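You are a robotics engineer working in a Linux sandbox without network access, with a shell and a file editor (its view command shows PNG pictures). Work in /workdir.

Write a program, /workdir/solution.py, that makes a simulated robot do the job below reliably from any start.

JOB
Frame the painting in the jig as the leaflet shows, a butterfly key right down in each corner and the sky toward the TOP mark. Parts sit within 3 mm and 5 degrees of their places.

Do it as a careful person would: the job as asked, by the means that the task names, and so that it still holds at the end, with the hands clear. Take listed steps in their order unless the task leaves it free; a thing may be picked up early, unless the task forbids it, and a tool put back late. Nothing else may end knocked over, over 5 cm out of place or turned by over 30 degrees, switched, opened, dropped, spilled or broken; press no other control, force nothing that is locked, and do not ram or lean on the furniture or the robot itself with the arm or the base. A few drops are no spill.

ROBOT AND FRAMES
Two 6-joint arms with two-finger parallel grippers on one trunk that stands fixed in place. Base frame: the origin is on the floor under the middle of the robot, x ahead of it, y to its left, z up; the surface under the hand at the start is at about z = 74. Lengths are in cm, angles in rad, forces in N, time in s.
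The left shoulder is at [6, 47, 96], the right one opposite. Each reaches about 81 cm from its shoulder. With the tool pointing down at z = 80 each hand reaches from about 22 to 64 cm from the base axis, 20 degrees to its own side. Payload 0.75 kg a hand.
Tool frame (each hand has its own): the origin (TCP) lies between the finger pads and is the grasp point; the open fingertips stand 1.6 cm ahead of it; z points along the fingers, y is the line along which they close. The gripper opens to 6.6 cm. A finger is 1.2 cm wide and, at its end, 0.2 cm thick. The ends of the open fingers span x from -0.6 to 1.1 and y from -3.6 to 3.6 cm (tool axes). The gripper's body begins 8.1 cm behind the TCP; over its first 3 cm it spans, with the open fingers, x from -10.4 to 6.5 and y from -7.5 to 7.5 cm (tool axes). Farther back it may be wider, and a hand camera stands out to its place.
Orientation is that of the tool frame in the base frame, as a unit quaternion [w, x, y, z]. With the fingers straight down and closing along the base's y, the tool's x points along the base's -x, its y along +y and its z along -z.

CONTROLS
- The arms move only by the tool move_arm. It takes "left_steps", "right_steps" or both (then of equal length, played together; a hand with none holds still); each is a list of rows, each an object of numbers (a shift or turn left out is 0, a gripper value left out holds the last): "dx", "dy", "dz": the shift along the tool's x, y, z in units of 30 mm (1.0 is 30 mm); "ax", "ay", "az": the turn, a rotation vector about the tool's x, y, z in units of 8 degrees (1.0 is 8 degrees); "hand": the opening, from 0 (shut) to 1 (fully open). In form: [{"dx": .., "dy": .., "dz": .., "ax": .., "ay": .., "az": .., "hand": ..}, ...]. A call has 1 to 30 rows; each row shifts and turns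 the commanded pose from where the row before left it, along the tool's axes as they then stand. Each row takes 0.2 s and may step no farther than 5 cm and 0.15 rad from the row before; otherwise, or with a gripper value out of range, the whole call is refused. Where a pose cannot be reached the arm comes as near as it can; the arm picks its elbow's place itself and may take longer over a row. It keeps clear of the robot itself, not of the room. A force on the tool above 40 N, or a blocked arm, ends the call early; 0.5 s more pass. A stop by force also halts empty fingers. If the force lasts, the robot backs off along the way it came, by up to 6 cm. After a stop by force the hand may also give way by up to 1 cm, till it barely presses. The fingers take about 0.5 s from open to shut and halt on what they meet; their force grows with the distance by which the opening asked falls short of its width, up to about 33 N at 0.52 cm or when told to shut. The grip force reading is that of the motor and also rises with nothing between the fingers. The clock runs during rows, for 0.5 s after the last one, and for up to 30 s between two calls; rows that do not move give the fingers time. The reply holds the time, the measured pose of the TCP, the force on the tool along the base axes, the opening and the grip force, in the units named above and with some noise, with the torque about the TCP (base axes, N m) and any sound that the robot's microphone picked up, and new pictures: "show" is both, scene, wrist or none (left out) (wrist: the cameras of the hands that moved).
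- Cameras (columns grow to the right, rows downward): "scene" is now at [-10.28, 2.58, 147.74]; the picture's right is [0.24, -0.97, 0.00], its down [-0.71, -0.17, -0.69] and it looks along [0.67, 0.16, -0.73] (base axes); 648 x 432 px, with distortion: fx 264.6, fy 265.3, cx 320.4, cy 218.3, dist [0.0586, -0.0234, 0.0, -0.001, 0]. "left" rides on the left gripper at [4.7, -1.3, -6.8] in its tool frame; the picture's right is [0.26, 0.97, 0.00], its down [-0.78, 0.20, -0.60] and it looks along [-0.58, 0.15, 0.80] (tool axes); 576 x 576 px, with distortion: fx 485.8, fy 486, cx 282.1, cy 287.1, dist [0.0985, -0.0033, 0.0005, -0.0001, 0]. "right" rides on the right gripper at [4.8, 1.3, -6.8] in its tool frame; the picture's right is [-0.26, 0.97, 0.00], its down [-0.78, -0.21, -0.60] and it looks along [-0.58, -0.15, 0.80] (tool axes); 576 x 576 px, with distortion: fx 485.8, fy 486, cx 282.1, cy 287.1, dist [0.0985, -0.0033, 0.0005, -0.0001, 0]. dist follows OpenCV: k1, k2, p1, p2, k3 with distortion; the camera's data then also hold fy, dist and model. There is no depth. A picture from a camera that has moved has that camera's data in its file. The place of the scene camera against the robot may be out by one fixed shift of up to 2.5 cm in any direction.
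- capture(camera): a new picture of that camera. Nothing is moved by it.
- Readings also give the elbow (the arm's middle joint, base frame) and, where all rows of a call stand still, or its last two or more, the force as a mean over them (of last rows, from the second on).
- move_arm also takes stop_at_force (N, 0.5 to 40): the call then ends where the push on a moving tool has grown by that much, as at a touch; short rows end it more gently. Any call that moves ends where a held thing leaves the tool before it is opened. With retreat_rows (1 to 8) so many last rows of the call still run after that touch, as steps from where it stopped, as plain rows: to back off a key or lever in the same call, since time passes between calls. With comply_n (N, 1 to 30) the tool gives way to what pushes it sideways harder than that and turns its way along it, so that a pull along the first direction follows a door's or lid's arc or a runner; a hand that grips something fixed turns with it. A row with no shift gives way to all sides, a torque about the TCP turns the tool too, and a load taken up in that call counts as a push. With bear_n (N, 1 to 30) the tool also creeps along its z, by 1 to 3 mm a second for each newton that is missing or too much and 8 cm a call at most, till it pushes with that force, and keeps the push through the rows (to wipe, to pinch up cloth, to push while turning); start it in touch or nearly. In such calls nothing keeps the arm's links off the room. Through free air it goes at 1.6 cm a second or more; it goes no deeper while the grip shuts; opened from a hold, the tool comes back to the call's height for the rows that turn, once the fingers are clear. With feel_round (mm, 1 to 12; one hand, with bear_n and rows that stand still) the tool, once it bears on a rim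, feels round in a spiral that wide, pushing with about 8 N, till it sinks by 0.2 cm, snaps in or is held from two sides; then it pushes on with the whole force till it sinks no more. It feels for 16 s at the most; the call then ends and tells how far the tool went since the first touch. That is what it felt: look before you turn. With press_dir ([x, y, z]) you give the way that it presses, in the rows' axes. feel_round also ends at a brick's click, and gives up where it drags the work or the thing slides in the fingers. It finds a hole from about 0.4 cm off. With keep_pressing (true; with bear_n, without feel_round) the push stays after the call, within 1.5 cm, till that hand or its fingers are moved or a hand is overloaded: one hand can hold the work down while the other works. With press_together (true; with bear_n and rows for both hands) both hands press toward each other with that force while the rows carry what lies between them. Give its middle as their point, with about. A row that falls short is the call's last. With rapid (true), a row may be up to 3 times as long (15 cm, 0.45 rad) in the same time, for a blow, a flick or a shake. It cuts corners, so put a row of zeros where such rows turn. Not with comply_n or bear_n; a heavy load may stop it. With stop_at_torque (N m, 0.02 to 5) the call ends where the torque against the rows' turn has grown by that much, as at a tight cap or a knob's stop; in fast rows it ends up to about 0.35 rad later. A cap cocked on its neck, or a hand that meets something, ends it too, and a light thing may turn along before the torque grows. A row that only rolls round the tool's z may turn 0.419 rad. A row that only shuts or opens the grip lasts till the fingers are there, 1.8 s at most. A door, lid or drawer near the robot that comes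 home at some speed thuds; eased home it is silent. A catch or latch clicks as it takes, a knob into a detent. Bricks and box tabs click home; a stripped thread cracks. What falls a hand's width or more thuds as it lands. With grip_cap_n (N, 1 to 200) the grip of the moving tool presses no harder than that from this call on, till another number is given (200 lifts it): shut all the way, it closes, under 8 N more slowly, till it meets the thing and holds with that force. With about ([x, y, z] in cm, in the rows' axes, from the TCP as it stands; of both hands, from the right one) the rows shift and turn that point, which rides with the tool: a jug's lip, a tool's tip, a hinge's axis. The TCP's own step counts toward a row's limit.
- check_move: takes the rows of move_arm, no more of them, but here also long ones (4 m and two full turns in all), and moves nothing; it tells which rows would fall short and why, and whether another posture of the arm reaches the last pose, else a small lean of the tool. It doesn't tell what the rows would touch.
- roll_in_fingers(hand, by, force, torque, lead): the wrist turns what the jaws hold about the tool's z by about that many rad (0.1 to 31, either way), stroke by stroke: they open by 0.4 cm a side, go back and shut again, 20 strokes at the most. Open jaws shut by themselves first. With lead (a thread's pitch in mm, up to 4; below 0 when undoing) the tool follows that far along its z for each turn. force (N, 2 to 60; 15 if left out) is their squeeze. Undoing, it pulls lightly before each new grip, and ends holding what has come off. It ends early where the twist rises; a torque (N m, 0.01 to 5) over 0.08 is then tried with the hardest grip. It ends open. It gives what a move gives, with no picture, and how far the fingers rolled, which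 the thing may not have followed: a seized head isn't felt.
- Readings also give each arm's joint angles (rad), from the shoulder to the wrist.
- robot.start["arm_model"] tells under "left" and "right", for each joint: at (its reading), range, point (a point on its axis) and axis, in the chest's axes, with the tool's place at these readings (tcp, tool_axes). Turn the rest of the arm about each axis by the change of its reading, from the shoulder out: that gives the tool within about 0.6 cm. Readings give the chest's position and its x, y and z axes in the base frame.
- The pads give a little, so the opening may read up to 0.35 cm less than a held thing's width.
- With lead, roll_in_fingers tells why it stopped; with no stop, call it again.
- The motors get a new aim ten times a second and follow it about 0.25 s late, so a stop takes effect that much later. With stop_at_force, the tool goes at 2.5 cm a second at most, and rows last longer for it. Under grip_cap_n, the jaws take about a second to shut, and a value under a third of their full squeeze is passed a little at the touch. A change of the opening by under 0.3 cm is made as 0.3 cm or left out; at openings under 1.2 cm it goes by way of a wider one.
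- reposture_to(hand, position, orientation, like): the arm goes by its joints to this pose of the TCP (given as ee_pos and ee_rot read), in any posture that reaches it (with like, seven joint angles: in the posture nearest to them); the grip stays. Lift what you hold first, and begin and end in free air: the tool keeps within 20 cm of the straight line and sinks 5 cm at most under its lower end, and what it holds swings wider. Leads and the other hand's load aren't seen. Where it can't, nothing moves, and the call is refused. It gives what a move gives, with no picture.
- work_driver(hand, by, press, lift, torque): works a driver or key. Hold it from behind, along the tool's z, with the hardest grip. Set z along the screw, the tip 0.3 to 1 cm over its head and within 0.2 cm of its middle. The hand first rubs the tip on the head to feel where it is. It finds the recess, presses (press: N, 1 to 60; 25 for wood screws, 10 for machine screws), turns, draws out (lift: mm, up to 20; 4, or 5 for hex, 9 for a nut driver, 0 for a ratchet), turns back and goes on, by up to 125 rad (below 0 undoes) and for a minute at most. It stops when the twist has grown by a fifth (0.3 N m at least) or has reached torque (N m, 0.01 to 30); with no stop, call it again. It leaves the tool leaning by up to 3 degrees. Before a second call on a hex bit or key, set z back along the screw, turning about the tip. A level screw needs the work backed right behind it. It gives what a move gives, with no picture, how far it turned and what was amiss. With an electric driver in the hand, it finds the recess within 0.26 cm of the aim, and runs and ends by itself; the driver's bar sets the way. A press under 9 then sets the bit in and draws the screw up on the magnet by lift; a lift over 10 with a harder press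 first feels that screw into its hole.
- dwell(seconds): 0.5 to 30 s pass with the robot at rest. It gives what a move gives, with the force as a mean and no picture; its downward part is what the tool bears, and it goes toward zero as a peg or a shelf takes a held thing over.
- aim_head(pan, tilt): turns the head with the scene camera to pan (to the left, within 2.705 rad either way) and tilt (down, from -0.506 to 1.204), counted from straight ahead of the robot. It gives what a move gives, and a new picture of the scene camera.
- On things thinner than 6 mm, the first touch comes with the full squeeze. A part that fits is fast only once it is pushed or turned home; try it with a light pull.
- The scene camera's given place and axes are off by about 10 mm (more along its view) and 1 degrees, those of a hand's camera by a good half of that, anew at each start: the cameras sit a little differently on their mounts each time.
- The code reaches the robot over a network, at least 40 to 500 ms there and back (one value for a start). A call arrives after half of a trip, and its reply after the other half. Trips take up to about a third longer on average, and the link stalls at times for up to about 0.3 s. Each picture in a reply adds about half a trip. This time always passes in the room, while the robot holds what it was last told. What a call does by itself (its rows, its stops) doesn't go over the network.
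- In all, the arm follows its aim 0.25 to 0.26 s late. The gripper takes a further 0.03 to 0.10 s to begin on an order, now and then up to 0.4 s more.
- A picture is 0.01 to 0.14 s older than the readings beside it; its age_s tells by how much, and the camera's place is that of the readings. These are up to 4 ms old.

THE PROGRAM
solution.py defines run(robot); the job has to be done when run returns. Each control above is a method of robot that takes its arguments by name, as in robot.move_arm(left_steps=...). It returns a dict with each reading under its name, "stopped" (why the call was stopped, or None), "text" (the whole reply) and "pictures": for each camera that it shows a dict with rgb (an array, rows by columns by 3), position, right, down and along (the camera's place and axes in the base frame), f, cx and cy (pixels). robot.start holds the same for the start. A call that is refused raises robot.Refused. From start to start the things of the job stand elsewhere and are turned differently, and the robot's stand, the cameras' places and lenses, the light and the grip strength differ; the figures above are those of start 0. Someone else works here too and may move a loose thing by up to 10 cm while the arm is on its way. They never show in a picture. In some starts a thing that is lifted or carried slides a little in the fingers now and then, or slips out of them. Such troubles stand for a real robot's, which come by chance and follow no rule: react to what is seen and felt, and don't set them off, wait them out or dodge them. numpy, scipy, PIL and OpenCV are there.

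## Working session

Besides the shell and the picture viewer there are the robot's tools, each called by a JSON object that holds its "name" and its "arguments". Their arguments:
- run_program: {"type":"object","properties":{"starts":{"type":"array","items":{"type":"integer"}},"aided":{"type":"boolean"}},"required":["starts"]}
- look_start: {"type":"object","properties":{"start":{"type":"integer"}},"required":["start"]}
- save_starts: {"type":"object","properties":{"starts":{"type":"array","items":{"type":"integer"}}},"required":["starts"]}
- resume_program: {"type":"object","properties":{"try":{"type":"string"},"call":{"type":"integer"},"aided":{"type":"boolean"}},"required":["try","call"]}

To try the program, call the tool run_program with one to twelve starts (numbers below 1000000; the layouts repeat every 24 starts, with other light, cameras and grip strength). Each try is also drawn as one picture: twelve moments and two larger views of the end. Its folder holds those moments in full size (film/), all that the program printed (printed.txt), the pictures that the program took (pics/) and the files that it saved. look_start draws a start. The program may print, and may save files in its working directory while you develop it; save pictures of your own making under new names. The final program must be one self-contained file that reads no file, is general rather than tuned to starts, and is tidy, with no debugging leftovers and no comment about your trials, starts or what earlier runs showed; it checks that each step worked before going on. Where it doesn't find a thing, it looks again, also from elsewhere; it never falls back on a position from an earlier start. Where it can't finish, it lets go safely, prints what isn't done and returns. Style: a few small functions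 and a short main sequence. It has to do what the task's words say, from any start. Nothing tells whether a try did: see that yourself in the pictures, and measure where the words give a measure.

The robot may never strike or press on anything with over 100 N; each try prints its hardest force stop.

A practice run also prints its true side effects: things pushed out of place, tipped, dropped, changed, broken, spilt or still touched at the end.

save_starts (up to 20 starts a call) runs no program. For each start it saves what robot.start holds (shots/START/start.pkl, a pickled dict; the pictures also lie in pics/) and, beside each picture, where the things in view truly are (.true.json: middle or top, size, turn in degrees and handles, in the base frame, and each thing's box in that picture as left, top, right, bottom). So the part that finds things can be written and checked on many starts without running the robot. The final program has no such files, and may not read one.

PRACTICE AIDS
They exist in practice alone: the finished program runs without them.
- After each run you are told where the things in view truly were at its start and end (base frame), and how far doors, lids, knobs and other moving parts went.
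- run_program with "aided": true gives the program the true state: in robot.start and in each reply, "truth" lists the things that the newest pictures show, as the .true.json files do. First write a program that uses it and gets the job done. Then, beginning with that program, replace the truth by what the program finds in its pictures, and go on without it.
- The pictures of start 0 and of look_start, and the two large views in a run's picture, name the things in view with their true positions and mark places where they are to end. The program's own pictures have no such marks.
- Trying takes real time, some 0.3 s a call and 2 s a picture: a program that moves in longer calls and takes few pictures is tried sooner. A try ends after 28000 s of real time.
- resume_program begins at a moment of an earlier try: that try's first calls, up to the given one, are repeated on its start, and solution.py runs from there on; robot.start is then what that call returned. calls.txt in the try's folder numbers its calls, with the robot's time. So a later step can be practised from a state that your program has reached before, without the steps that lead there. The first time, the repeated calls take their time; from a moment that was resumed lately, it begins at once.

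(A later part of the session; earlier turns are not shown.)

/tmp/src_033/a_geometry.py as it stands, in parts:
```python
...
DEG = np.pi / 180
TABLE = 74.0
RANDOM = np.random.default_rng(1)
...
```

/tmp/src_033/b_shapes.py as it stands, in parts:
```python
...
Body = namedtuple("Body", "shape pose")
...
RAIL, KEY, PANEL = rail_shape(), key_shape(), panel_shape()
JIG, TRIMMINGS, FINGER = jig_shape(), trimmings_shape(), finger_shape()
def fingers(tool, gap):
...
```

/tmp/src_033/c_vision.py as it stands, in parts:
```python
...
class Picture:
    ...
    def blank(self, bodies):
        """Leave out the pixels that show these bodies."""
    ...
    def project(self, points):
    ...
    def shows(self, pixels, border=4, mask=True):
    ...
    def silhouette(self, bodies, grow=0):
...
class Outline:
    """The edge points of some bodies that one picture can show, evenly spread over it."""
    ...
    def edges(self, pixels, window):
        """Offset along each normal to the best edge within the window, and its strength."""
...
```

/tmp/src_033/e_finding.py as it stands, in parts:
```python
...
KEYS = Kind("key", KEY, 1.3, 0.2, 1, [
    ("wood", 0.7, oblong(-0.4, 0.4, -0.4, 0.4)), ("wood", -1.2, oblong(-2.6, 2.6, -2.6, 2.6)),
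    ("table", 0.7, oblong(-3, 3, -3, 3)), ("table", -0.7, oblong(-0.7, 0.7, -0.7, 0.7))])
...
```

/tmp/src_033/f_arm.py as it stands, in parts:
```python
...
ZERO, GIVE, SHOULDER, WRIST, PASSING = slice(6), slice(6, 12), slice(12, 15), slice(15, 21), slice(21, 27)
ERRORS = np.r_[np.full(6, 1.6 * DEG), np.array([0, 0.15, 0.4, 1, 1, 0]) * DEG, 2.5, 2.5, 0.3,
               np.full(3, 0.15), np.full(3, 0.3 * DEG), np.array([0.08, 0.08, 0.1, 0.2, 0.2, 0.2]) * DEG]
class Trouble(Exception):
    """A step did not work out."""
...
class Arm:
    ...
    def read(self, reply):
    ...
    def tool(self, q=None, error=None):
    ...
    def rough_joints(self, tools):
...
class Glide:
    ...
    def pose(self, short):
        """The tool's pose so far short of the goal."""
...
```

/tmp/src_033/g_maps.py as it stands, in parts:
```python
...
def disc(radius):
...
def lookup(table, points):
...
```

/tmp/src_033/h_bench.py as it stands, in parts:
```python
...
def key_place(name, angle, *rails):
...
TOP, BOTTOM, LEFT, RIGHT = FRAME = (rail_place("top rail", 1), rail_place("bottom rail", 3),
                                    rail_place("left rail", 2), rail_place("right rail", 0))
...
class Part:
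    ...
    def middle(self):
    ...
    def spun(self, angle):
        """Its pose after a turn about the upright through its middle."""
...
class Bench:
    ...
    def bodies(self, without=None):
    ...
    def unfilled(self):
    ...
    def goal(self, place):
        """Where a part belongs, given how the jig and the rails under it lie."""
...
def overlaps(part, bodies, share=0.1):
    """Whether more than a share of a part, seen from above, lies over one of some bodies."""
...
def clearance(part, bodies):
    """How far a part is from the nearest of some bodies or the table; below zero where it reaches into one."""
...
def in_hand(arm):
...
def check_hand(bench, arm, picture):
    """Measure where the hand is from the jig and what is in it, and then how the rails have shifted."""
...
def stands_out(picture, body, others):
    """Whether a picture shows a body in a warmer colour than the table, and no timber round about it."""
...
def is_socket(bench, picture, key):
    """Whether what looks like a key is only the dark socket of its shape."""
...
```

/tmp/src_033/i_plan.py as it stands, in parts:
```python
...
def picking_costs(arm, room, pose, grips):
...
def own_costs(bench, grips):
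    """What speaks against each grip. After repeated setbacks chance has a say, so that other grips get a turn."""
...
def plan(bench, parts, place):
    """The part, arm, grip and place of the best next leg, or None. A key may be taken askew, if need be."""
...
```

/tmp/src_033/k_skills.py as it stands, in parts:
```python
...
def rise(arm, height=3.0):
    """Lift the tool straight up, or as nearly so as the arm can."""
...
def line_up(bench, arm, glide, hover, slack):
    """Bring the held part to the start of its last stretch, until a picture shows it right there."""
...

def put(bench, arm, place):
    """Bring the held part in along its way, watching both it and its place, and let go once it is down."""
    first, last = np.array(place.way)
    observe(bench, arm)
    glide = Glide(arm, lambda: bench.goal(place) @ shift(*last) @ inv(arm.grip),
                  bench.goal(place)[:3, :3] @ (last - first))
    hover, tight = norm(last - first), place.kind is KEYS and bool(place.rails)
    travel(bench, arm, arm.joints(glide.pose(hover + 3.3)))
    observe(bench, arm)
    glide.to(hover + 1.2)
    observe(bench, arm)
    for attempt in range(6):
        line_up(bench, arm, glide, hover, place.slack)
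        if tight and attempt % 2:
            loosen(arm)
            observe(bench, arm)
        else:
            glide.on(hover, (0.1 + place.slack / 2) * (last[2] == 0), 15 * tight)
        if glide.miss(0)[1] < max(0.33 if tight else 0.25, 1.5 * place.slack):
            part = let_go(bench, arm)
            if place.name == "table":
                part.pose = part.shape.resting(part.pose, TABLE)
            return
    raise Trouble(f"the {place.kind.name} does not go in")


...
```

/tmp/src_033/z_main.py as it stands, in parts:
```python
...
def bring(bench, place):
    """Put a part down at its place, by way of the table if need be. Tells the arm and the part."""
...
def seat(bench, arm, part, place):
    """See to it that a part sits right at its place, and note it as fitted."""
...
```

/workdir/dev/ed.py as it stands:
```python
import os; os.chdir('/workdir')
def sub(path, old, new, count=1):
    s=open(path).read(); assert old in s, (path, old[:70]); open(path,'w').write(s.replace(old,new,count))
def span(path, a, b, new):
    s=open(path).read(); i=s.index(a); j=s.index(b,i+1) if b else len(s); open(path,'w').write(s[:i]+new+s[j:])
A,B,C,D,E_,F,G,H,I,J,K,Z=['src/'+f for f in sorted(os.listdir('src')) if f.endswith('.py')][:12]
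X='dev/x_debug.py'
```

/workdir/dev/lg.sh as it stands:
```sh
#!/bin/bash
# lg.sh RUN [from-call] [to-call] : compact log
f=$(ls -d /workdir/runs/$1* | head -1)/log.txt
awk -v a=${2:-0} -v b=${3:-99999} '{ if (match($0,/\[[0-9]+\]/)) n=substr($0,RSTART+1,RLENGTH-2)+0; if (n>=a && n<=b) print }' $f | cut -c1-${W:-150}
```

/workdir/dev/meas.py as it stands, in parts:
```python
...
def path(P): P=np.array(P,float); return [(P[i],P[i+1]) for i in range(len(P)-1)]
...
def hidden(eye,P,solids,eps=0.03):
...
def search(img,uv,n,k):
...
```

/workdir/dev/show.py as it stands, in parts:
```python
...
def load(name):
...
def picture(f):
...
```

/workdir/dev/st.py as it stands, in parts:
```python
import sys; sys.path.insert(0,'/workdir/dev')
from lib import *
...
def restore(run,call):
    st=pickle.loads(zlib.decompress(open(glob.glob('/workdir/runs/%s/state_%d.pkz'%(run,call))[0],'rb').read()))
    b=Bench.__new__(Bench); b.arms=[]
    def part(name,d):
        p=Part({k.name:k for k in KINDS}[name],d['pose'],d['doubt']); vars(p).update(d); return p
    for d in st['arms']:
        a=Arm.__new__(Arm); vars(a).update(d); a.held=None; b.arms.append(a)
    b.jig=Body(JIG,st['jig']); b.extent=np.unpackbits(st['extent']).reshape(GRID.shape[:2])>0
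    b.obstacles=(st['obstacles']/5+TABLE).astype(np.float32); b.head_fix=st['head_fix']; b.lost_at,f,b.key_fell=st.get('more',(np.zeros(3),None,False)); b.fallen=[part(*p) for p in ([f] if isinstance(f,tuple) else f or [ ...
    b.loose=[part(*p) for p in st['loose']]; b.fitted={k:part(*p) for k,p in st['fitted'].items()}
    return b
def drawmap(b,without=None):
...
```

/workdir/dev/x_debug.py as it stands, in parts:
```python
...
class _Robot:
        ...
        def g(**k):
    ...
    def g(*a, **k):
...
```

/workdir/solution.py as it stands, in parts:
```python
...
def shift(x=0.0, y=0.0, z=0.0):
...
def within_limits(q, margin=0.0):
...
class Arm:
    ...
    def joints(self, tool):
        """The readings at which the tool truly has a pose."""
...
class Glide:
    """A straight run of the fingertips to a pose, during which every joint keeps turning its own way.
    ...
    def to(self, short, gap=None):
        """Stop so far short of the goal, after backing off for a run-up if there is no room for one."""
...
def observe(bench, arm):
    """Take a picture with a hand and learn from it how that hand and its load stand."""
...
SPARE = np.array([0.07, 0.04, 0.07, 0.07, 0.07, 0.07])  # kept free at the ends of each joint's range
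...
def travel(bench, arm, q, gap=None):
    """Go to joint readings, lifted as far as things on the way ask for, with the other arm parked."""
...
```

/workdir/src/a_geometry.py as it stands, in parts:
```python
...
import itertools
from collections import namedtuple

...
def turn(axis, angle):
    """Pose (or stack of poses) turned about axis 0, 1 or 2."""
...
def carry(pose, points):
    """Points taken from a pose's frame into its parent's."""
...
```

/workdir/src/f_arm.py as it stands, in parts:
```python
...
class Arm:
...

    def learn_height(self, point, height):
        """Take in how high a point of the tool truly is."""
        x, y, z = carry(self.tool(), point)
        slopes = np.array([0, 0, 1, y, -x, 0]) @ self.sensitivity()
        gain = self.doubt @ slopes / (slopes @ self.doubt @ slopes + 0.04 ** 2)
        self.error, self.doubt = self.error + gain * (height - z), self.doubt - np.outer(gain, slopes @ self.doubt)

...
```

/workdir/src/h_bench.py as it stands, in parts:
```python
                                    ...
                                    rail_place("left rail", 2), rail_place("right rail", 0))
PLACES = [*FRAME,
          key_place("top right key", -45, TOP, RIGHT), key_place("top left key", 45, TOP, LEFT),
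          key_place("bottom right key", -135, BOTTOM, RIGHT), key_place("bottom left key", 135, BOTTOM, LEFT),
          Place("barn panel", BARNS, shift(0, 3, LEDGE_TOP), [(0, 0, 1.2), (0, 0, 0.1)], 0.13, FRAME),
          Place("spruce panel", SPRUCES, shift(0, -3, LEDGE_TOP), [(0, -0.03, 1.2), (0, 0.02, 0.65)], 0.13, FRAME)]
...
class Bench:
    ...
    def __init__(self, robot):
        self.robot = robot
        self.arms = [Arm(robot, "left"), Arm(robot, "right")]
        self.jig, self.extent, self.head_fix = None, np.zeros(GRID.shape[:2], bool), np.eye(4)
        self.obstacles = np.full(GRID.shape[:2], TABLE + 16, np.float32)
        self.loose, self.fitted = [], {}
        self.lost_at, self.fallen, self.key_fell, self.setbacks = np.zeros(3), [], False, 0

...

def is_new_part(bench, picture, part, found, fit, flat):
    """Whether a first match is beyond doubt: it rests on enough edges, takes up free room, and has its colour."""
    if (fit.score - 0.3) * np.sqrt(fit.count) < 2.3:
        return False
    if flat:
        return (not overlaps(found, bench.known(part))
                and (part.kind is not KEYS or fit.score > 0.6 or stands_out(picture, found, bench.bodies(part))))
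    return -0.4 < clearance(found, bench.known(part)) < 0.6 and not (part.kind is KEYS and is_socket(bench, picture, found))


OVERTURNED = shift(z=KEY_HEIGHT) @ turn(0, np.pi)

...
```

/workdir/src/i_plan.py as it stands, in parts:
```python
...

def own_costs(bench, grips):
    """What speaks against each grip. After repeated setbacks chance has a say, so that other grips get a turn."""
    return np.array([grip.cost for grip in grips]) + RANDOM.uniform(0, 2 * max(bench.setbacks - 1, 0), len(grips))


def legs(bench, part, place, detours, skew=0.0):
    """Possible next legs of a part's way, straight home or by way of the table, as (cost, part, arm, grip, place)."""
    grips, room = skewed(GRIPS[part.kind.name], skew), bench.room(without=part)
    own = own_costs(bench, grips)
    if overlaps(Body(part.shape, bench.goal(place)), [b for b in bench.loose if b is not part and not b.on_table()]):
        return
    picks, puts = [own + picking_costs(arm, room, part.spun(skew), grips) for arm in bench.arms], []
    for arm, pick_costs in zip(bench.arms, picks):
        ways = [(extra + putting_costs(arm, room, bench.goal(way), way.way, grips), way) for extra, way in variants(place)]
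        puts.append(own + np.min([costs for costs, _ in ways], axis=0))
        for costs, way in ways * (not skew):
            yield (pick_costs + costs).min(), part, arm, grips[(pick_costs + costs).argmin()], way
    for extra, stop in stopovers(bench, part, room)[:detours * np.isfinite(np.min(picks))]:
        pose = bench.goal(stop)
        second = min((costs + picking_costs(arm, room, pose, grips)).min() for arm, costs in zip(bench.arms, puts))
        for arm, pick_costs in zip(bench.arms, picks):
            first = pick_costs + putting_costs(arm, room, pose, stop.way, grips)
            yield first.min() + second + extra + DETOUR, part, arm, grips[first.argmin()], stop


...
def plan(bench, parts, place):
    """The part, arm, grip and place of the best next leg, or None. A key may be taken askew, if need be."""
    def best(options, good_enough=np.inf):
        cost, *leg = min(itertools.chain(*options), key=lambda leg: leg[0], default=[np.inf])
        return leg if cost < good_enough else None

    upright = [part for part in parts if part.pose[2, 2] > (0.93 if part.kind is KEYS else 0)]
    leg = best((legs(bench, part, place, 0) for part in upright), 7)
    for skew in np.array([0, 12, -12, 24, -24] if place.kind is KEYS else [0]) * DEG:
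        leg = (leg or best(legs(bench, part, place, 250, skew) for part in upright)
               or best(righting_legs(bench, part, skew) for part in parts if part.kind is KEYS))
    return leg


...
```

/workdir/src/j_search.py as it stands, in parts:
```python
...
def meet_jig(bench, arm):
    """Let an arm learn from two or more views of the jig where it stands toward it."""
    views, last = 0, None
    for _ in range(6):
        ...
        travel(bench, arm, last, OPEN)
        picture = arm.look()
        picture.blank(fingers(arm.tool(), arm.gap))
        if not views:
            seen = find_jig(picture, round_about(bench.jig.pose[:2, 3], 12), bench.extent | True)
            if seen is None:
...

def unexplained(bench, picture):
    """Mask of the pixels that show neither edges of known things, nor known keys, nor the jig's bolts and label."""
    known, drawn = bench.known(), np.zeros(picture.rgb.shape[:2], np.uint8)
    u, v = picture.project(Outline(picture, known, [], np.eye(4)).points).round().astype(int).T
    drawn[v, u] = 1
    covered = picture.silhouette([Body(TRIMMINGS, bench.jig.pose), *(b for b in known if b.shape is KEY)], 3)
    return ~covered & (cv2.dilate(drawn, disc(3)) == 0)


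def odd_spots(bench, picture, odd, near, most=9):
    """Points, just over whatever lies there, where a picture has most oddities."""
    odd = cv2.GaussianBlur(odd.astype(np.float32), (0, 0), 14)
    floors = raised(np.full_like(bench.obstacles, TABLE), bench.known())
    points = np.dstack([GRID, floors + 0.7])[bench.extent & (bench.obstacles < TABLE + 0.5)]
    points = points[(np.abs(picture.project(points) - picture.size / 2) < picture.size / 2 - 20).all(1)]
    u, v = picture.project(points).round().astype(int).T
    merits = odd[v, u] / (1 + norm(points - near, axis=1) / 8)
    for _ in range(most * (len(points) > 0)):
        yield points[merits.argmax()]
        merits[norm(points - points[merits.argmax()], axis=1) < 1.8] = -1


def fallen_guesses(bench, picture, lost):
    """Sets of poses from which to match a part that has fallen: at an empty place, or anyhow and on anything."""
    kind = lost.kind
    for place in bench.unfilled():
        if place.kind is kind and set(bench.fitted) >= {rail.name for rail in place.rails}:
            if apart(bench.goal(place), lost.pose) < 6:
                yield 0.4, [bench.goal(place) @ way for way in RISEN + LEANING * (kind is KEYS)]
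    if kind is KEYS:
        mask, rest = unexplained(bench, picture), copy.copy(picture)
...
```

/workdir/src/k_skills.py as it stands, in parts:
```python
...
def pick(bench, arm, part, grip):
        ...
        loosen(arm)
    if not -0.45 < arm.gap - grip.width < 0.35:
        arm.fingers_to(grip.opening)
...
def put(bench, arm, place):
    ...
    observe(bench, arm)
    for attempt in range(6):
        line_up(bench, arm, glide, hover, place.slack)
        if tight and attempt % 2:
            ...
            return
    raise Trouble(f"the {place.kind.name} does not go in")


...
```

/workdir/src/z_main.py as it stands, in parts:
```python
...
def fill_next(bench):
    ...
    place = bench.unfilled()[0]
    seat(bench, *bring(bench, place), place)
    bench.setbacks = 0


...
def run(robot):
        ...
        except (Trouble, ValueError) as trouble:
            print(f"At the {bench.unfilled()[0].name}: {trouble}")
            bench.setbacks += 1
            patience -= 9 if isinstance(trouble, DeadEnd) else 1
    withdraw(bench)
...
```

```bash
cd /workdir; W=200 dev/lg.sh 033_start113 1053 1057 | sed 's/^ *//; s/  */ /g' | cut -c1-150;  W=200 dev/lg.sh 033_start97 343 346 | sed 's/^ *//; s/  */ /g' | cut -c1-150 | grep -v "align [JR]"; W=200 dev/lg.sh 033_start97 497 532 | sed 's/^ *//; s/  */ /g' | cut -c1-150 | grep -v "align [JR]"
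```

```text
[1053] =to r 1.1 off [0.1 0.01 0.03] [-0.1 0. 0.1] F[3. 3. 8.]
[1054] =align R pic1054 s0.24 n306 d[ 0.15 0.16 -0. ] r[ 2.9 -1.4 -1.6]
[1054] =align R pic1054 s0.69 n283 d[0.12 0.42 0.05] r[16.7 -0.1 -0.3]
[1054] =align JRR pic1054 s0.82 n324 d[-0. -0.02 0. ] r[-0. 0. -0.1]
[1056] =to r 1.1 off [ 0.04 -0.1 -0. ] [-0.2 0. -0.2] F[ 1. -0. 7.]
[1057] =align R pic1057 s0.66 n265 d[-0. 0.31 0.03] r[ 6.9 -0. -0.2]
[1057] =align JRR pic1057 s0.82 n270 d[0.02 0.01 0. ] r[ 0. -0. 0.]
[1057] TROUBLE the right hand cannot reach there
[1057] #### fill bottom rail t=1946 real=2093
[343] put top left key (56.07 4.65 75.80 y-45.3 t0.0)
[344] =align K pic344 s0.63 n166 d[-0.06 0.16 -0.18] r[ 0.3 -0.3 -0.4]
[344] =align K pic344 s0.63 n170 d[-0.06 0.16 -0.18] r[ 0.3 -0.1 -0.4]
[344] =align K pic344 s0.63 n164 d[-0.06 0.15 -0.18] r[ 0.3 -0.2 -0.4]
[345] =route l q[ 0.7 0.97 0.85 -0.04 0.84 -0.13] miss [ 6. -1. 12. -1. -0. 3.]
[346] =align K pic346 s0.42 n181 d[ 0.03 -0.1 -0.34] r[-4.1 -3.9 -1. ]
[346] =align K pic346 s0.62 n181 d[ 0.08 -0.16 -0.38] r[-7.6 -7.6 -0.7]
[346] =align K pic346 s0.63 n175 d[ 0.09 -0.16 -0.39] r[-7.7 -7.6 -0.7]
[346] TROUBLE the left hand cannot reach there
[346] #### fill top left key t=695 real=756
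[346] put table (51.00 12.00 74.00 y-105.0 t0.0)
[497] put bottom left key (40.92 4.74 75.80 y44.9 t0.0)
[498] =align K pic498 s0.74 n169 d[0.01 0.12 0.07] r[ 0.9 1.4 -0.5]
[499] =route r q[ 0.99 1. 0.75 -0.12 1.08 0.27] miss [ -6. 2. 9. -3. -10. 4.]
[500] =align K pic500 s0.68 n169 d[0.2 0.17 0.04] r[ 4.2 -3.1 -0. ]
[502] =to r 2.0 off [-0.34 0.14 -0.12] [0. 0.3 0.3] F[2. 3. 2.]
[503] =align K pic503 s0.64 n172 d[0.19 0.18 0.03] r[ 4.4 -2.9 -0.1]
[503] =align K pic503 s0.66 n172 d[0.19 0.17 0.04] r[ 4.6 -3.2 -0.2]
[505] =to r 0.8 off [ 0.05 -0.12 -0.1 ] [-0.2 -0.3 -0.2] F[1. 3. 4.]
[507] =to r 0.8 off [-0.08 0.03 -0.02] [-0.1 0.4 0.1] F[0. 2. 1.]
[508] =align K pic508 s0.65 n172 d[0.19 0.17 0.02] r[ 4.1 -2.6 -0.2]
[510] =to r 0.8 off [ 0.05 0.04 -0.02] [-0. -0.2 -0.1] F[-2. -2. 1.]
[511] =align K pic511 s0.67 n169 d[0.19 0.17 0.03] r[ 4.1 -2.8 0.2]
[511] =line_up (40.99 4.65 77.16 y45.0 t0.7) truth []
[511] on r 0.8 off [ 0.02 0.02 -0.01] [-0. -0.4 0.3] F[-2. -2. 1.]
[512] =on r 0.0 off [0.16 0.27 0.69] [ 0.5 -0.5 0.4] F[-1. 0. 5.]
[514] =to r 0.8 off [-0.1 -0.12 -0.2 ] [-0.1 0.4 -0.1] F[-7. -8. 1.]
[516] =to r 0.8 off [-0.04 0.02 0.02] [ 0.3 -0. 0.1] F[-4. -6. 1.]
[517] =align K pic517 s0.65 n172 d[0.2 0.19 0.03] r[ 4.9 -3.2 -0.1]
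[519] =to r 0.8 off [-0.1 -0.02 -0.52] [0. 0. 0.1] F[2. 5. 1.]
[520] =align K pic520 s0.63 n172 d[0.22 0.2 0.02] r[ 4.9 -3.4 -0.2]
[520] =align K pic520 s0.66 n171 d[0.24 0.21 0.02] r[ 5.3 -4. 0. ]
[522] =to r 0.8 off [0.02 0.08 0.29] [ 0.1 -0.1 -0.1] F[1. 2. 1.]
[523] =align K pic523 s0.60 n179 d[ 0.13 0.15 -0.01] r[ 3.4 -0.6 0.1]
[523] =align K pic523 s0.66 n175 d[0.22 0.2 0.03] r[ 5.3 -3.6 -0. ]
[525] =to r 0.8 off [0.06 0.02 0.4 ] [ 0.3 -0. 0.3] F[-1. -1. 2.]
[526] =align K pic526 s0.65 n173 d[ 0. 0. -0.] r[0. 0. 0.1]
[528] =to r 0.8 off [ 0.03 0.06 -0.05] [ 0.1 -0.2 0.1] F[1. 3. 3.]
[529] =align K pic529 s0.65 n172 d[-0.01 0. 0. ] r[0. 0.1 0.1]
[529] =line_up (41.01 4.51 77.12 y45.0 t0.4) truth []
[530] =fingers_to 1.58 -> 1.58
[531] =fingers_to 0.00 -> 0.96
[532] =align K pic532 s0.61 n176 d[0.17 0.13 0.06] r[ 1.2 -3.1 0.2]
[532] =align K pic532 s0.61 n180 d[0.18 0.13 0.06] r[ 1.2 -3.5 0.2]
[532] =align K pic532 s0.61 n181 d[0.18 0.13 0.06] r[ 1.2 -3.6 0.1]
[532] TROUBLE the right hand cannot reach there
[532] #### fill bottom left key t=1063 real=1211
```

```bash
cd /workdir; cat > /tmp/e3.py <<'E'
import sys; sys.path.insert(0,'/workdir/dev')
from ed import *
# A
sub(H,'''    picture.blank(fingers(arm.tool(), arm.gap))
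    check_hand(bench, arm, picture)
    in_hand(arm)''','''    picture.blank(fingers(arm.tool(), arm.gap) + in_hand(arm))
    check_hand(bench, arm, picture)
    in_hand(arm)''')
# B
sub(F,'''    def learn_height(self''','''    def unsettle(self):
        """Trust less what the last pictures told, for things have not gone as they should."""
        self.doubt[PASSING, PASSING] += np.diag((2 * ERRORS[PASSING]) ** 2)

    def learn_height(self''')
sub(K,'''    for attempt in range(6):
        line_up(bench, arm, glide, hover, place.slack)''','''    for attempt in range(6 if tight else 3):
        line_up(bench, arm, glide, hover, place.slack)''')
sub(K,'''            return
    raise Trouble(f"the {place.kind.name} does not go in")''','''            return
        arm.unsettle()
    raise Trouble(f"the {place.kind.name} does not go in")''')
sub(H,'''self.lost_at, self.fallen, self.key_fell, self.setbacks = np.zeros(3), [], False, 0''','''self.lost_at, self.fallen, self.key_fell, self.setbacks = np.zeros(3), [], False, Counter()''')
sub(A,'import namedtuple','import Counter, namedtuple')
sub(Z,'''    seat(bench, *bring(bench, place), place)
    bench.setbacks = 0
''','''    seat(bench, *bring(bench, place), place)
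''')
sub(Z,'''            print(f"At the {bench.unfilled()[0].name}: {trouble}")
            bench.setbacks += 1
''','''            print(f"At the {bench.unfilled()[0].name}: {trouble}")
            bench.setbacks[bench.unfilled()[0].name] += 1
''')
span(I,'def own_costs','def legs','''def own_costs(bench, grips):
    """What speaks against each grip of an arm. After repeated setbacks chance has a say, so that others get a turn."""
    chance = 2 * np.clip(bench.setbacks[bench.unfilled()[0].name] - 1, 0, 4)
    return np.array([grip.cost for grip in grips]) + chance * (RANDOM.random(len(grips)) + RANDOM.random())


''')
sub(I,'''    own = own_costs(bench, grips)
    if overlaps''','''    if overlaps''')
sub(I,'''    picks, puts = [own + picking_costs(arm, room, part.spun(skew), grips) for arm in bench.arms], []
    for arm, pick_costs in zip(bench.arms, picks):
''','''    picks, puts = [], []
    for arm in bench.arms:
        own = own_costs(bench, grips)
        picks.append(own + picking_costs(arm, room, part.spun(skew), grips))
''')
sub(I,'yield (pick_costs + costs).min(), part, arm, grips[(pick_costs + costs).argmin()], way','yield (picks[-1] + costs).min(), part, arm, grips[(picks[-1] + costs).argmin()], way')
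# C
sub(I,'np.array([0, 12, -12, 24, -24] if','np.array([0, 12, -12, 24, -24, 35, -35, 45] if')
sub(K,'''    if not -0.45 < arm.gap - grip.width < 0.35:''','''    if arm.gap < 0.6 or abs(arm.gap + 0.05 - grip.width) > 0.4 + 2 * abs(grip.skew):''')
# D, E
span(H,'def is_new_part','OVERTURNED','''def unexplained(bench, picture):
    """Mask of the pixels that show neither edges of known things, nor known keys, nor the jig's bolts and label."""
    known, drawn = bench.known(), np.zeros(picture.rgb.shape[:2], np.uint8)
    u, v = picture.project(Outline(picture, known, [], np.eye(4)).points).round().astype(int).T
    drawn[v, u] = 1
    covered = picture.silhouette([Body(TRIMMINGS, bench.jig.pose), *(b for b in known if b.shape is KEY)], 3)
    return ~covered & (cv2.dilate(drawn, disc(3)) == 0)


def is_fallen_key(bench, picture, key):
    """Whether a key that is matched at a socket is pale, and one elsewhere has edges that nothing known has."""
    if any(norm((carry(bench.jig.pose, place.pose[:3, 3]) - key.middle())[:2]) < 1 for place in SOCKETS):
        return not is_socket(bench, picture, key)
    outline = Outline(picture, [key], bench.known(), np.eye(4))
    pixels = picture.project(outline.points)
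    offsets, strengths = outline.edges(pixels, 1.5)
    return np.mean(strengths * np.exp(-offsets ** 2) * picture.shows(pixels, mask=unexplained(bench, picture))) > 0.35


def is_new_part(bench, picture, part, found, fit, flat):
    """Whether a first match is beyond doubt: it rests on enough edges, takes up free room, and has its colour."""
    if (fit.score - 0.3) * np.sqrt(fit.count) < 2.3 or lookup(bench.obstacles, found.middle()) > TABLE + 9:
        return False
    if flat:
        return (not overlaps(found, bench.known(part))
                and (part.kind is not KEYS or fit.score > 0.6 or stands_out(picture, found, bench.bodies(part))))
    return -0.4 < clearance(found, bench.known(part)) < 0.6 and (part.kind is not KEYS or is_fallen_key(bench, picture, found))


''')
span(J,'def unexplained','def odd_spots','')
sub(H,'''PLACES = [*FRAME,
          key_place("top right key", -45, TOP, RIGHT), key_place("top left key", 45, TOP, LEFT),
          key_place("bottom right key", -135, BOTTOM, RIGHT), key_place("bottom left key", 135, BOTTOM, LEFT),
''','''SOCKETS = (key_place("top right key", -45, TOP, RIGHT), key_place("top left key", 45, TOP, LEFT),
           key_place("bottom right key", -135, BOTTOM, RIGHT), key_place("bottom left key", 135, BOTTOM, LEFT))
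PLACES = [*FRAME, *SOCKETS,
''')
sub('dev/st.py','b.setbacks=0','b.setbacks=Counter()')
E
python3 /tmp/e3.py; cd dev; cat > t_far.py <<'E'
from st import *
b=restore('033_start110',388)
print([ (p.kind.name,p.middle().round(1),lookup(b.obstacles,p.middle()),lookup(b.extent,p.middle())) for p in b.loose])
k=[p for p in b.loose if p.kind is KEYS]
t=time.time(); leg=plan(b,k,b.unfilled()[0]); print(time.time()-t)
if leg: part,arm,g,way=leg; print(arm.side,g.skew/DEG,g.width,g.opening,-np.arcsin(g.tool[2,0])/DEG,way.name,b.goal(way)[:3,3],arm.rough_joints(part.spun(g.skew)@g.tool))
cv2.imwrite('m.png',drawmap(b))
E
python3 t_far.py
```

```text
[('key', array([ 79.3, -40. ,  74.8]), np.float32(74.0), np.True_), ('rail', array([ 82.6, -20.8,  74.9]), np.float32(102.0), np.True_), ('barn panel', array([ 51.6, -35.5,  75. ]), np.float32(74.0), np.True_), ('spruce panel', array([ 43.6, -25.2,  75. ]), np.float32(74.0), np.True_)]
5.627183437347412
right -35.0 2.17 4.59173047639603 -39.99999999999999 table [ 61. -36.  74.] [0.05 1.16 0.78 0.47 0.57 2.59]
```

```bash
cd /workdir/dev; cat tru.py; ls ../shots | tr '\n' ' '; echo; for r in ../runs/0{27,28,29,30,31,32,33}_*; do n=$(ls $r/state_*.pkz 2>/dev/null | wc -l); s=${r##*start}; echo -n "$(basename $r):L$((s%24)):$n "; done
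```

```text
from st import *
from show import picture
KN={'walnut rail':RAILS,'butterfly key':KEYS,'barn panel':BARNS,'spruce panel':SPRUCES}
def things(start):
    T={}
    for cam in ('scene','left','right'):
        for t in json.load(open('/workdir/shots/%d/pics/000_%s.true.json'%(start%24,cam)))['things']: T[tuple(t['centre'])]=t
    return list(T.values())
def true_parts(start,fix=np.eye(4)):
    out=[]
    for t in things(start):
        if t['name'] in KN:
            k=KN[t['name']]; P=planar(*t['centre'][:2],TABLE,t['yaw']*DEG)
            if k is RAILS: P=P@shift(y=-2.15)
            if k in (BARNS,SPRUCES): P=P@turn(2,np.pi/2)
            out.append(Part(k,fix@P,SEEN))
    return out
def mid(p): return carry(p.pose,[0,2.15*(p.kind is RAILS),0])[:2]
def frame_fix(b,start):
    T=true_parts(start); A=[];B_=[]
    for p in b.loose:
        if p.doubt<=SEEN:
            c=[t for t in T if t.shape is p.shape and norm(mid(t)-mid(p))<4.5]
            if c: A.append(mid(min(c,key=lambda t:norm(mid(t)-mid(p))))); B_.append(mid(p))
    A,B_=np.array(A),np.array(B_); w=np.ones(len(A),bool)
    for it in range(4):
        a,c=A[w]-A[w].mean(0),B_[w]-B_[w].mean(0); ang=np.arctan2((a[:,0]*c[:,1]-a[:,1]*c[:,0]).sum(),(a*c).sum())
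        fix=shift(*B_[w].mean(0))@turn(2,ang)@shift(*-A[w].mean(0)); r=norm(carry(fix,np.c_[A,0*A[:,0]])[:,:2]-B_,axis=1); w=r<max(0.7,1.5*np.median(r))
    return fix
def states(run): return sorted(int(f.split('_')[-1][:-4]) for f in glob.glob('/workdir/runs/%s/state_*.pkz'%run))
if __name__=='__main__':
  for run in sorted(glob.glob('/workdir/runs/%s_*'%sys.argv[1])):
    run=os.path.basename(run); start=int(run.split('start')[1]); b=restore(run,states(run)[-1]); fix=frame_fix(b,start); T=true_parts(start,fix); s=[]; used=[]
    for p in b.loose:
        c=[t for t in T if t.shape is p.shape and norm(mid(t)-mid(p))<2.5]
        if p.doubt>SEEN: continue
        if not c or c[0] in used: s.append('FALSE %s%s'%(p.kind.name[0],mid(p).round())); continue
        t=c[0]; used.append(t); dy=wrap(yaw_of(p.pose)-yaw_of(t.pose),np.pi if p.kind is KEYS else 2*np.pi)/DEG; d=norm(mid(t)-mid(p))
        if t.kind is not p.kind or d>.6 or abs(dy)>4: s.append('%s>%s %.1f %.0f'%(t.kind.name[0],p.kind.name[0],d,dy))
    print(start,'fix %s %.1f'%(carry(fix,[50,0,0])[:2]-[50,0],yaw_of(fix)/DEG),' | '.join(s+['MISS %s%s'%(t.kind.name[0],mid(t).round()) for t in T if t not in used]))
0 1 10 11 12 13 14 15 16 17 18 19 2 20 21 22 23 3 4 5 6 7 8 9 
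027_start24:L0:2 027_start25:L1:2 027_start26:L2:2 027_start27:L3:2 027_start28:L4:2 027_start29:L5:2 027_start30:L6:2 027_start31:L7:2 027_start32:L8:2 027_start33:L9:2 027_start34:L10:2 027_start35:L11:2 028_start37:L13:10 028_start38:L14:6 028_start41:L17:10 028_start44:L20:3 028_start47:L23:8 029_start41:L17:0 030_start41:L17:0 031_start48:L0:24 031_start61:L13:24 031_start62:L14:10 031_start68:L20:26 031_start71:L23:24 032_start73:L1:14 032_start75:L3:11 032_start76:L4:16 032_start77:L5:12 032_start78:L6:14 032_start79:L7:13 032_start80:L8:10 032_start81:L9:15 032_start82:L10:16 032_start83:L11:11 033_start100:L4:11 033_start107:L11:11 033_start108:L12:10 033_start109:L13:12 033_start110:L14:12 033_start111:L15:14 033_start112:L16:11 033_start113:L17:22 033_start114:L18:11 033_start97:L1:11 
```

```bash
cd /workdir; python3 dev/build.py "stop=top right key" resume=runs/033_start113/state_148.pkz && python3 -m py_compile solution.py && echo ok
```

```text
ok
```

{"name": "resume_program", "arguments": {"try": "033_start113", "call": 148}}

```text
start 113: the program ran to its end; ended at 340 s after 30 calls; force stops 0; side effects: none; picture: runs/034_start113/film.png
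truly, at the start (base frame, cm): walnut rail middle [33.1, 20.0, 74.9], turned -7.0 degrees; butterfly key middle [51.1, -11.5, 74.8], turned -134.0 degrees; walnut rail middle [36.5, 27.7, 74.9], turned 0.0 degrees; butterfly key middle [56.7, -17.1, 74.8], turned -103.0 degrees; walnut rail middle [44.9, 38.9, 74.9], turned -5.0 degrees; butterfly key middle [50.3, -18.1, 74.8], turned 110.0 degrees; walnut rail middle [53.9, 23.9, 74.9], turned 86.0 degrees; butterfly key middle [68.1, -29.9, 74.8], turned 154.0 degrees; barn panel middle [50.9, -27.6, 75.0], turned 107.0 degrees; spruce panel middle [37.4, -14.9, 75.0], turned -83.0 degrees; carrier end middle [51.0, 55.5, 81.5], turned -180.0 degrees; floor slat middle [35.7, 49.3, 74.7], turned -1.0 degrees; floor slat middle [35.7, 55.9, 74.7], turned 1.0 degrees; floor slat middle [35.7, 62.5, 74.7], turned 0.0 degrees; soccer ball middle [72.6, 45.0, 84.2], turned -131.0 degrees; bit holder middle [31.7, 70.5, 74.8], turned 0.0 degrees
truly, at the end (base frame, cm): walnut rail middle [52.2, 3.0, 76.1], turned 90.0 degrees; butterfly key middle [51.1, -11.5, 74.8], turned -134.0 degrees; walnut rail middle [45.1, -3.8, 76.1], turned 0.0 degrees; butterfly key middle [56.7, -17.1, 74.8], turned -103.0 degrees; walnut rail middle [38.2, 3.1, 76.1], turned -90.0 degrees; butterfly key middle [50.3, -18.1, 74.8], turned 110.0 degrees; walnut rail middle [45.3, 9.9, 76.1], turned -180.0 degrees; butterfly key middle [68.1, -29.9, 74.8], turned 154.0 degrees; barn panel middle [50.9, -27.6, 75.0], turned 107.0 degrees; spruce panel middle [37.4, -14.9, 75.0], turned -83.0 degrees; frame leaflet middle [76.5, -1.2, 87.3], turned -92.0 degrees
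Traceback (most recent call last):
  File "solution.py", line 2334, in run
    try: _run(r)
         ~~~~^^^
  File "solution.py", line 2218, in run
    fill_next(bench)
    ~~~~~~~~~^^^^^^^
  File "solution.py", line 2322, in fill_next
    if STOP_BEFORE and name.startswith(STOP_BEFORE): _dump(bench, name); dbg('#### STOP before', name); raise SystemError('debug stop')
                                                                                                        ^^^^^^^^^^^^^^^^^^^^^^^^^^^^^^^
SystemError: debug stop
```

```bash
cd /workdir; W=200 dev/lg.sh 034_start113 157 180 | sed 's/^ *//; s/  */ /g' | cut -c1-130 | head -50; python3 dev/build.py
```

```text
[157] =align JRRR pic157 s0.00 n0 d[0. 0. 0.] r[0. 0. 0.]
[157] =align R pic157 s0.73 n465 d[ 0.04 -0.05 0.08] r[ 0.5 -0.2 0. ]
[157] =check_part True (34.33 27.43 74.00 y-0.1 t0.0)
[158] =to l 1.2 off [-0.06 0. 0.03] [ 0.2 -0.2 0. ] F[-3. 2. 1.]
[158] on l 1.2 off [-0.06 0. 0.03] [ 0.2 -0.2 0. ] F[-3. 2. 1.]
[159] =on l 0.0 off [0.03 0.03 0.01] [ 0.1 -0.3 -0.1] F[-1. 2. 2.]
[160] =fingers_to 0.00 -> 2.92
[161] put right rail (43.70 -3.60 75.20 y1.1 t0.0)
[162] =align R pic162 s0.74 n293 d[0.05 0.04 0.01] r[ 1.7 -0.5 0.3]
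[162] =align JRRR pic162 s0.00 n0 d[0. 0. 0.] r[0. 0. 0.]
[163] =route l q[ 1.09 1.09 0.63 -0.53 1.16 -1.87] miss [-0. -3. 10. -7. -3. 5.]
[164] =align R pic164 s0.68 n292 d[0.2 0.03 0.14] r[-0.6 0.5 -0.1]
[164] =align JRRR pic164 s0.71 n116 d[ 0.04 0.04 -0.04] r[ 0.1 0.1 -0.1]
[164] =align J pic164 s0.00 n0 d[0. 0. 0.] r[0. 0. 0.]
[164] =align R pic164 s0.82 n58 d[0.02 0.03 0.02] r[ 0.1 -0. -0.2]
[164] =align R pic164 s0.70 n109 d[0.02 0.01 0. ] r[ 0. 0. -0.1]
[166] =to l 3.2 off [-0.04 -0.08 -0.12] [0.1 0. 0. ] F[-1. 1. 0.]
[167] =align R pic167 s0.74 n290 d[ 0.05 0.04 -0. ] r[ 1.7 -0.7 0.4]
[167] =align JRRR pic167 s0.64 n78 d[-0.14 -0.07 -0.34] r[-0.1 0.3 -0. ]
[169] =to l 2.0 off [-0.1 0.1 -0.18] [-0. 0.1 -0.1] F[ 1. -2. -0.]
[170] =align R pic170 s0.76 n291 d[0.06 0.05 0. ] r[ 2. -0.5 0.4]
[170] =align JRRR pic170 s0.64 n195 d[-0.09 -0.1 -0.03] r[-0.2 0.1 0. ]
[172] =to l 2.0 off [-0.09 -0.05 -0.05] [-0.1 -0.1 -0. ] F[ 2. -2. 1.]
[173] =align R pic173 s0.76 n291 d[0.05 0.04 0. ] r[ 1.9 -0.6 0.4]
[173] =align JRRR pic173 s0.63 n42 d[-0.05 0.11 -0.15] r[0.1 0.1 0.1]
[173] =line_up (43.64 -4.00 77.31 y1.3 t0.8) truth []
[173] on l 2.0 off [-0.08 -0.03 0.1 ] [-0.4 -0.3 -0. ] F[ 2. -2. 1.]
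[174] =on l 0.0 off [ 0.03 -0.21 0.17] [-0.6 -0.6 -0.1] F[ 2. -3. 5.]
[174] let_go (43.73 -3.79 75.38 y1.0 t0.9)
[175] =fingers_to 4.02 -> 4.03
[177] =fingers_to 6.60 -> 6.60
[178] =align JRRR pic178 s0.59 n494 d[ 0.15 -0.06 0.09] r[-0.4 -0.2 0.1]
[178] =align J pic178 s0.69 n248 d[ 0.12 -0.05 0.04] r[-0.2 -0.1 0.1]
[178] =align R pic178 s0.67 n99 d[-0.27 0.25 -0.02] r[-0. 0.1 -0.1]
[178] =align R pic178 s0.69 n138 d[0.01 0.06 0.05] r[ 0.1 0.2 -0. ]
[178] =align R pic178 s0.68 n84 d[0.01 0.07 0. ] r[ 0. 0. -0.2]
[178] =align R pic178 s0.56 n166 d[0.01 0.05 0. ] r[ 0. 0. -0.1]
[178] =align R pic178 s0.53 n473 d[-0.12 0.27 0. ] r[ 0. 0. -0.3]
[178] =align R pic178 s0.77 n538 d[-0.14 0.33 -0.37] r[ 3. 0.9 -0. ]
[178] =misfit [0.17 0. ] off (-0.08 0.08 0.00 y-0.4 t0.0) []
[178] #### STOP before top right key
Traceback (most recent call last):
File "solution.py", line 2334, in run
try: _run(r)
~~~~^^^
File "solution.py", line 2218, in run
fill_next(bench)
~~~~~~~~~^^^^^^^
File "solution.py", line 2322, in fill_next
if STOP_BEFORE and name.startswith(STOP_BEFORE): _dump(bench, name); dbg('#### STOP before', name); raise SystemError('debug stop'
```

```bash
cd /workdir/dev; cat > t_sd.py <<'E'
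from st import *
from show import load
import re
rows=[]
for run in sorted(glob.glob('/workdir/runs/03[234]_*')):
    run=os.path.basename(run); F,files=load(run); log=open('/workdir/runs/%s/log.txt'%run).read()
    off=148 if run.startswith('034') else 0
    for m in re.finditer(r'\[(\d+)\] put ([a-z ]+) \(([-\d.]+) ([-\d.]+) ([-\d.]+)',log):
        if m[2]=='table': continue
        rest=log[m.end():]; e=re.search(r'\[(\d+)\] +=line_up',rest); 
        if not e: continue
        c=int(e[1]); fs=[f for f in F if f[0]==c and f[3][0][0]=='J']
        if not fs: continue
        M=fs[0][5][:6]; P=np.array([float(m[3]),float(m[4]),float(m[5])+1]); d=M[:,:3]+np.cross(M[:,3:],P)
        on=re.search(r'=on . 0.0 off \[([^\]]*)\]',rest[e.end():]); z=[float(x) for x in on[1].split()]
        rows.append((m[2].split()[-1],run[4:],m[2],np.sqrt((d**2).sum(0)),fs[0][6][2],z))
for kind in ('rail','key','panel'):
    R=[r for r in rows if r[0]==kind]; sd=np.array([r[3][:2].max() for r in R]); print(kind,len(R),np.percentile(sd,[10,50,75,90,100]))
    for r in R:
        if r[3][:2].max()>np.percentile(sd,90) or r[5][2]>(0.33 if kind=='key' else .25): print('   ',r[1],r[2],r[3],'n',r[4],r[5])
E
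python3 t_sd.py
```

```text
rail 103 [0.12 0.14 0.16 0.18 0.38]
    start75 top rail [0.21 0.18 0.23] n 12 [0.04, -0.15, -0.18]
    start77 top rail [0.18 0.16 0.19] n 18 [0.07, 0.0, -0.07]
    start78 right rail [0.16 0.19 0.17] n 121 [0.0, -0.02, -0.06]
    start80 top rail [0.19 0.17 0.22] n 9 [0.16, -0.11, -0.07]
    start109 right rail [0.15 0.18 0.17] n 253 [-0.03, -0.06, -0.04]
    start110 top rail [0.18 0.16 0.2 ] n 0 [-0.06, 0.04, -0.14]
    start113 right rail [0.14 0.14 0.15] n 190 [0.01, -0.48, 0.53]
    start113 right rail [0.19 0.11 0.22] n 187 [0.06, -0.01, 0.19]
    start113 right rail [0.14 0.14 0.16] n 166 [0.33, -0.9, 2.19]
    start113 right rail [0.13 0.15 0.15] n 160 [0.4, -0.94, 2.01]
    start113 right rail [0.13 0.13 0.15] n 141 [0.21, -0.68, 2.22]
    start113 top rail [0.15 0.12 0.16] n 348 [-0.07, -0.16, 0.35]
    start113 right rail [0.13 0.14 0.15] n 228 [0.2, -0.57, 2.13]
    start113 right rail [0.13 0.14 0.15] n 228 [0.2, -0.57, 2.13]
    start113 right rail [0.19 0.11 0.21] n 173 [0.03, -0.07, 0.13]
    start113 bottom rail [0.38 0.24 0.36] n 0 [0.01, -0.01, -0.17]
    start113 bottom rail [0.38 0.24 0.36] n 0 [0.01, -0.01, -0.17]
    start113 bottom rail [0.38 0.24 0.36] n 0 [0.01, -0.01, -0.17]
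key 77 [0.11 0.14 0.14 0.16 0.37]
    start73 top right key [0.23 0.16 0.16] n 121 [0.08, -0.12, -0.2]
    start73 top left key [0.37 0.17 0.34] n 0 [0.16, -0.08, 0.07]
    start73 top left key [0.16 0.15 0.17] n 568 [0.09, -0.01, 0.06]
    start78 bottom left key [0.14 0.16 0.16] n 597 [0.03, 0.22, 0.7]
    start79 bottom left key [0.16 0.15 0.14] n 750 [-0.03, -0.08, -0.08]
    start81 top left key [0.15 0.16 0.17] n 578 [-0.11, 0.13, -0.17]
    start82 bottom right key [0.13 0.13 0.1 ] n 782 [0.1, -0.02, 0.5]
    start107 bottom left key [0.13 0.13 0.14] n 601 [0.16, 0.19, 0.41]
    start108 top right key [0.14 0.14 0.14] n 599 [0.17, 0.21, 0.61]
    start108 top left key [0.16 0.16 0.13] n 403 [-0.09, 0.1, 0.12]
    start109 bottom left key [0.14 0.13 0.14] n 663 [0.11, 0.18, 0.48]
    start111 top right key [0.14 0.13 0.14] n 605 [0.18, 0.08, 0.54]
    start111 bottom left key [0.12 0.13 0.14] n 375 [0.11, 0.17, 0.6]
    start114 bottom left key [0.14 0.13 0.14] n 526 [0.01, -0.0, 0.38]
    start97 top right key [0.17 0.16 0.17] n 622 [0.1, 0.12, 0.6]
    start97 bottom left key [0.13 0.13 0.13] n 595 [0.16, 0.27, 0.69]
panel 34 [0.13 0.14 0.15 0.16 0.16]
    start77 barn panel [0.13 0.14 0.14] n 387 [0.03, 0.19, 0.58]
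    start100 barn panel [0.14 0.16 0.16] n 239 [0.08, 0.11, -0.13]
    start100 barn panel [0.14 0.16 0.16] n 239 [0.08, 0.11, -0.13]
    start108 barn panel [0.11 0.16 0.13] n 425 [-0.07, -0.02, -0.05]
    start112 barn panel [0.14 0.16 0.16] n 116 [0.07, 0.02, -0.09]
```

```bash
cd /workdir; cat > /tmp/e4.py <<'E'
import sys; sys.path.insert(0,'/workdir/dev')
from ed import *
sub(K,'''def put(bench, arm, place):''','''def look_past(bench, arm, tool):
    """Look from both sides of a pose at what the held part hides from there."""
    arm.unsettle()
    for side in (2.5, -2.5):
        q = arm.rough_joints(tool @ shift(y=side))
        if within_limits(q, SPARE):
            travel(bench, arm, q)
            observe(bench, arm)


def put(bench, arm, place):''')
span(K,'''    travel(bench, arm, arm.joints(glide.pose(hover + 3.3)))''','''        line_up(bench, arm, glide, hover, place.slack)''','''    for attempt in range(6 if tight else 3):
        if attempt and not tight:
            rise(arm)
            look_past(bench, arm, glide.pose(hover + 3.3))
        if not (attempt and tight):
            travel(bench, arm, arm.joints(glide.pose(hover + 3.3)))
            observe(bench, arm)
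            glide.to(hover + 1.2)
            observe(bench, arm)
''')
sub(K,'''            return
        arm.unsettle()
''','''            return
''')
E
python3 /tmp/e4.py; sed -n '/^def look_past/,/^def let_go/p' src/k_skills.py; python3 dev/build.py; python3 -m py_compile solution.py
```

```text
def look_past(bench, arm, tool):
    """Look from both sides of a pose at what the held part hides from there."""
    arm.unsettle()
    for side in (2.5, -2.5):
        q = arm.rough_joints(tool @ shift(y=side))
        if within_limits(q, SPARE):
            travel(bench, arm, q)
            observe(bench, arm)


def put(bench, arm, place):
    """Bring the held part in along its way, watching both it and its place, and let go once it is down."""
    first, last = np.array(place.way)
    observe(bench, arm)
    glide = Glide(arm, lambda: bench.goal(place) @ shift(*last) @ inv(arm.grip),
                  bench.goal(place)[:3, :3] @ (last - first))
    hover, tight = norm(last - first), place.kind is KEYS and bool(place.rails)
    for attempt in range(6 if tight else 3):
        if attempt and not tight:
            rise(arm)
            look_past(bench, arm, glide.pose(hover + 3.3))
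        if not (attempt and tight):
            travel(bench, arm, arm.joints(glide.pose(hover + 3.3)))
            observe(bench, arm)
            glide.to(hover + 1.2)
            observe(bench, arm)
        line_up(bench, arm, glide, hover, place.slack)
        if tight and attempt % 2:
            loosen(arm)
            observe(bench, arm)
        else:
            glide.on(hover, (0.1 + place.slack / 2) * (last[2] == 0), 15 * tight)
        if glide.miss(0)[1] < max(0.33 if tight else 0.25, 1.5 * place.slack):
            part = let_go(bench, arm)
            if place.name == "table":
                part.pose = part.shape.resting(part.pose, TABLE)
            return
    raise Trouble(f"the {place.kind.name} does not go in")


def let_go(bench, arm):
```

```bash
cd /workdir; cat > /tmp/e5.py <<'E'
import sys; sys.path.insert(0,'/workdir/dev')
from ed import *
span(K,'def look_past','        line_up(bench, arm, glide, hover, place.slack)','''def come_near(bench, arm, glide, hover):
    """Bring the held part toward the start of its last stretch, looking twice on the way."""
    travel(bench, arm, arm.joints(glide.pose(hover + 3.3)))
    observe(bench, arm)
    glide.to(hover + 1.2)
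    observe(bench, arm)


def look_past(bench, arm):
    """Draw back, and look from both sides at what the held part has hidden."""
    rise(arm, 4.0)
    arm.unsettle()
    for q in arm.rough_joints(arm.tool() @ np.array([shift(y=2.5), shift(y=-2.5)])):
        if within_limits(q, SPARE):
            travel(bench, arm, q)
            observe(bench, arm)


def put(bench, arm, place):
    """Bring the held part in along its way, watching both it and its place, and let go once it is down."""
    first, last = np.array(place.way)
    observe(bench, arm)
    glide = Glide(arm, lambda: bench.goal(place) @ shift(*last) @ inv(arm.grip),
                  bench.goal(place)[:3, :3] @ (last - first))
    hover, tight = norm(last - first), place.kind is KEYS and bool(place.rails)
    come_near(bench, arm, glide, hover)
    for attempt in range(6 if tight else 3):
        if attempt and not tight:
            look_past(bench, arm)
            come_near(bench, arm, glide, hover)
''')
E
python3 /tmp/e5.py; python3 dev/build.py; python3 -m py_compile solution.py
```

```text
(no output)
```

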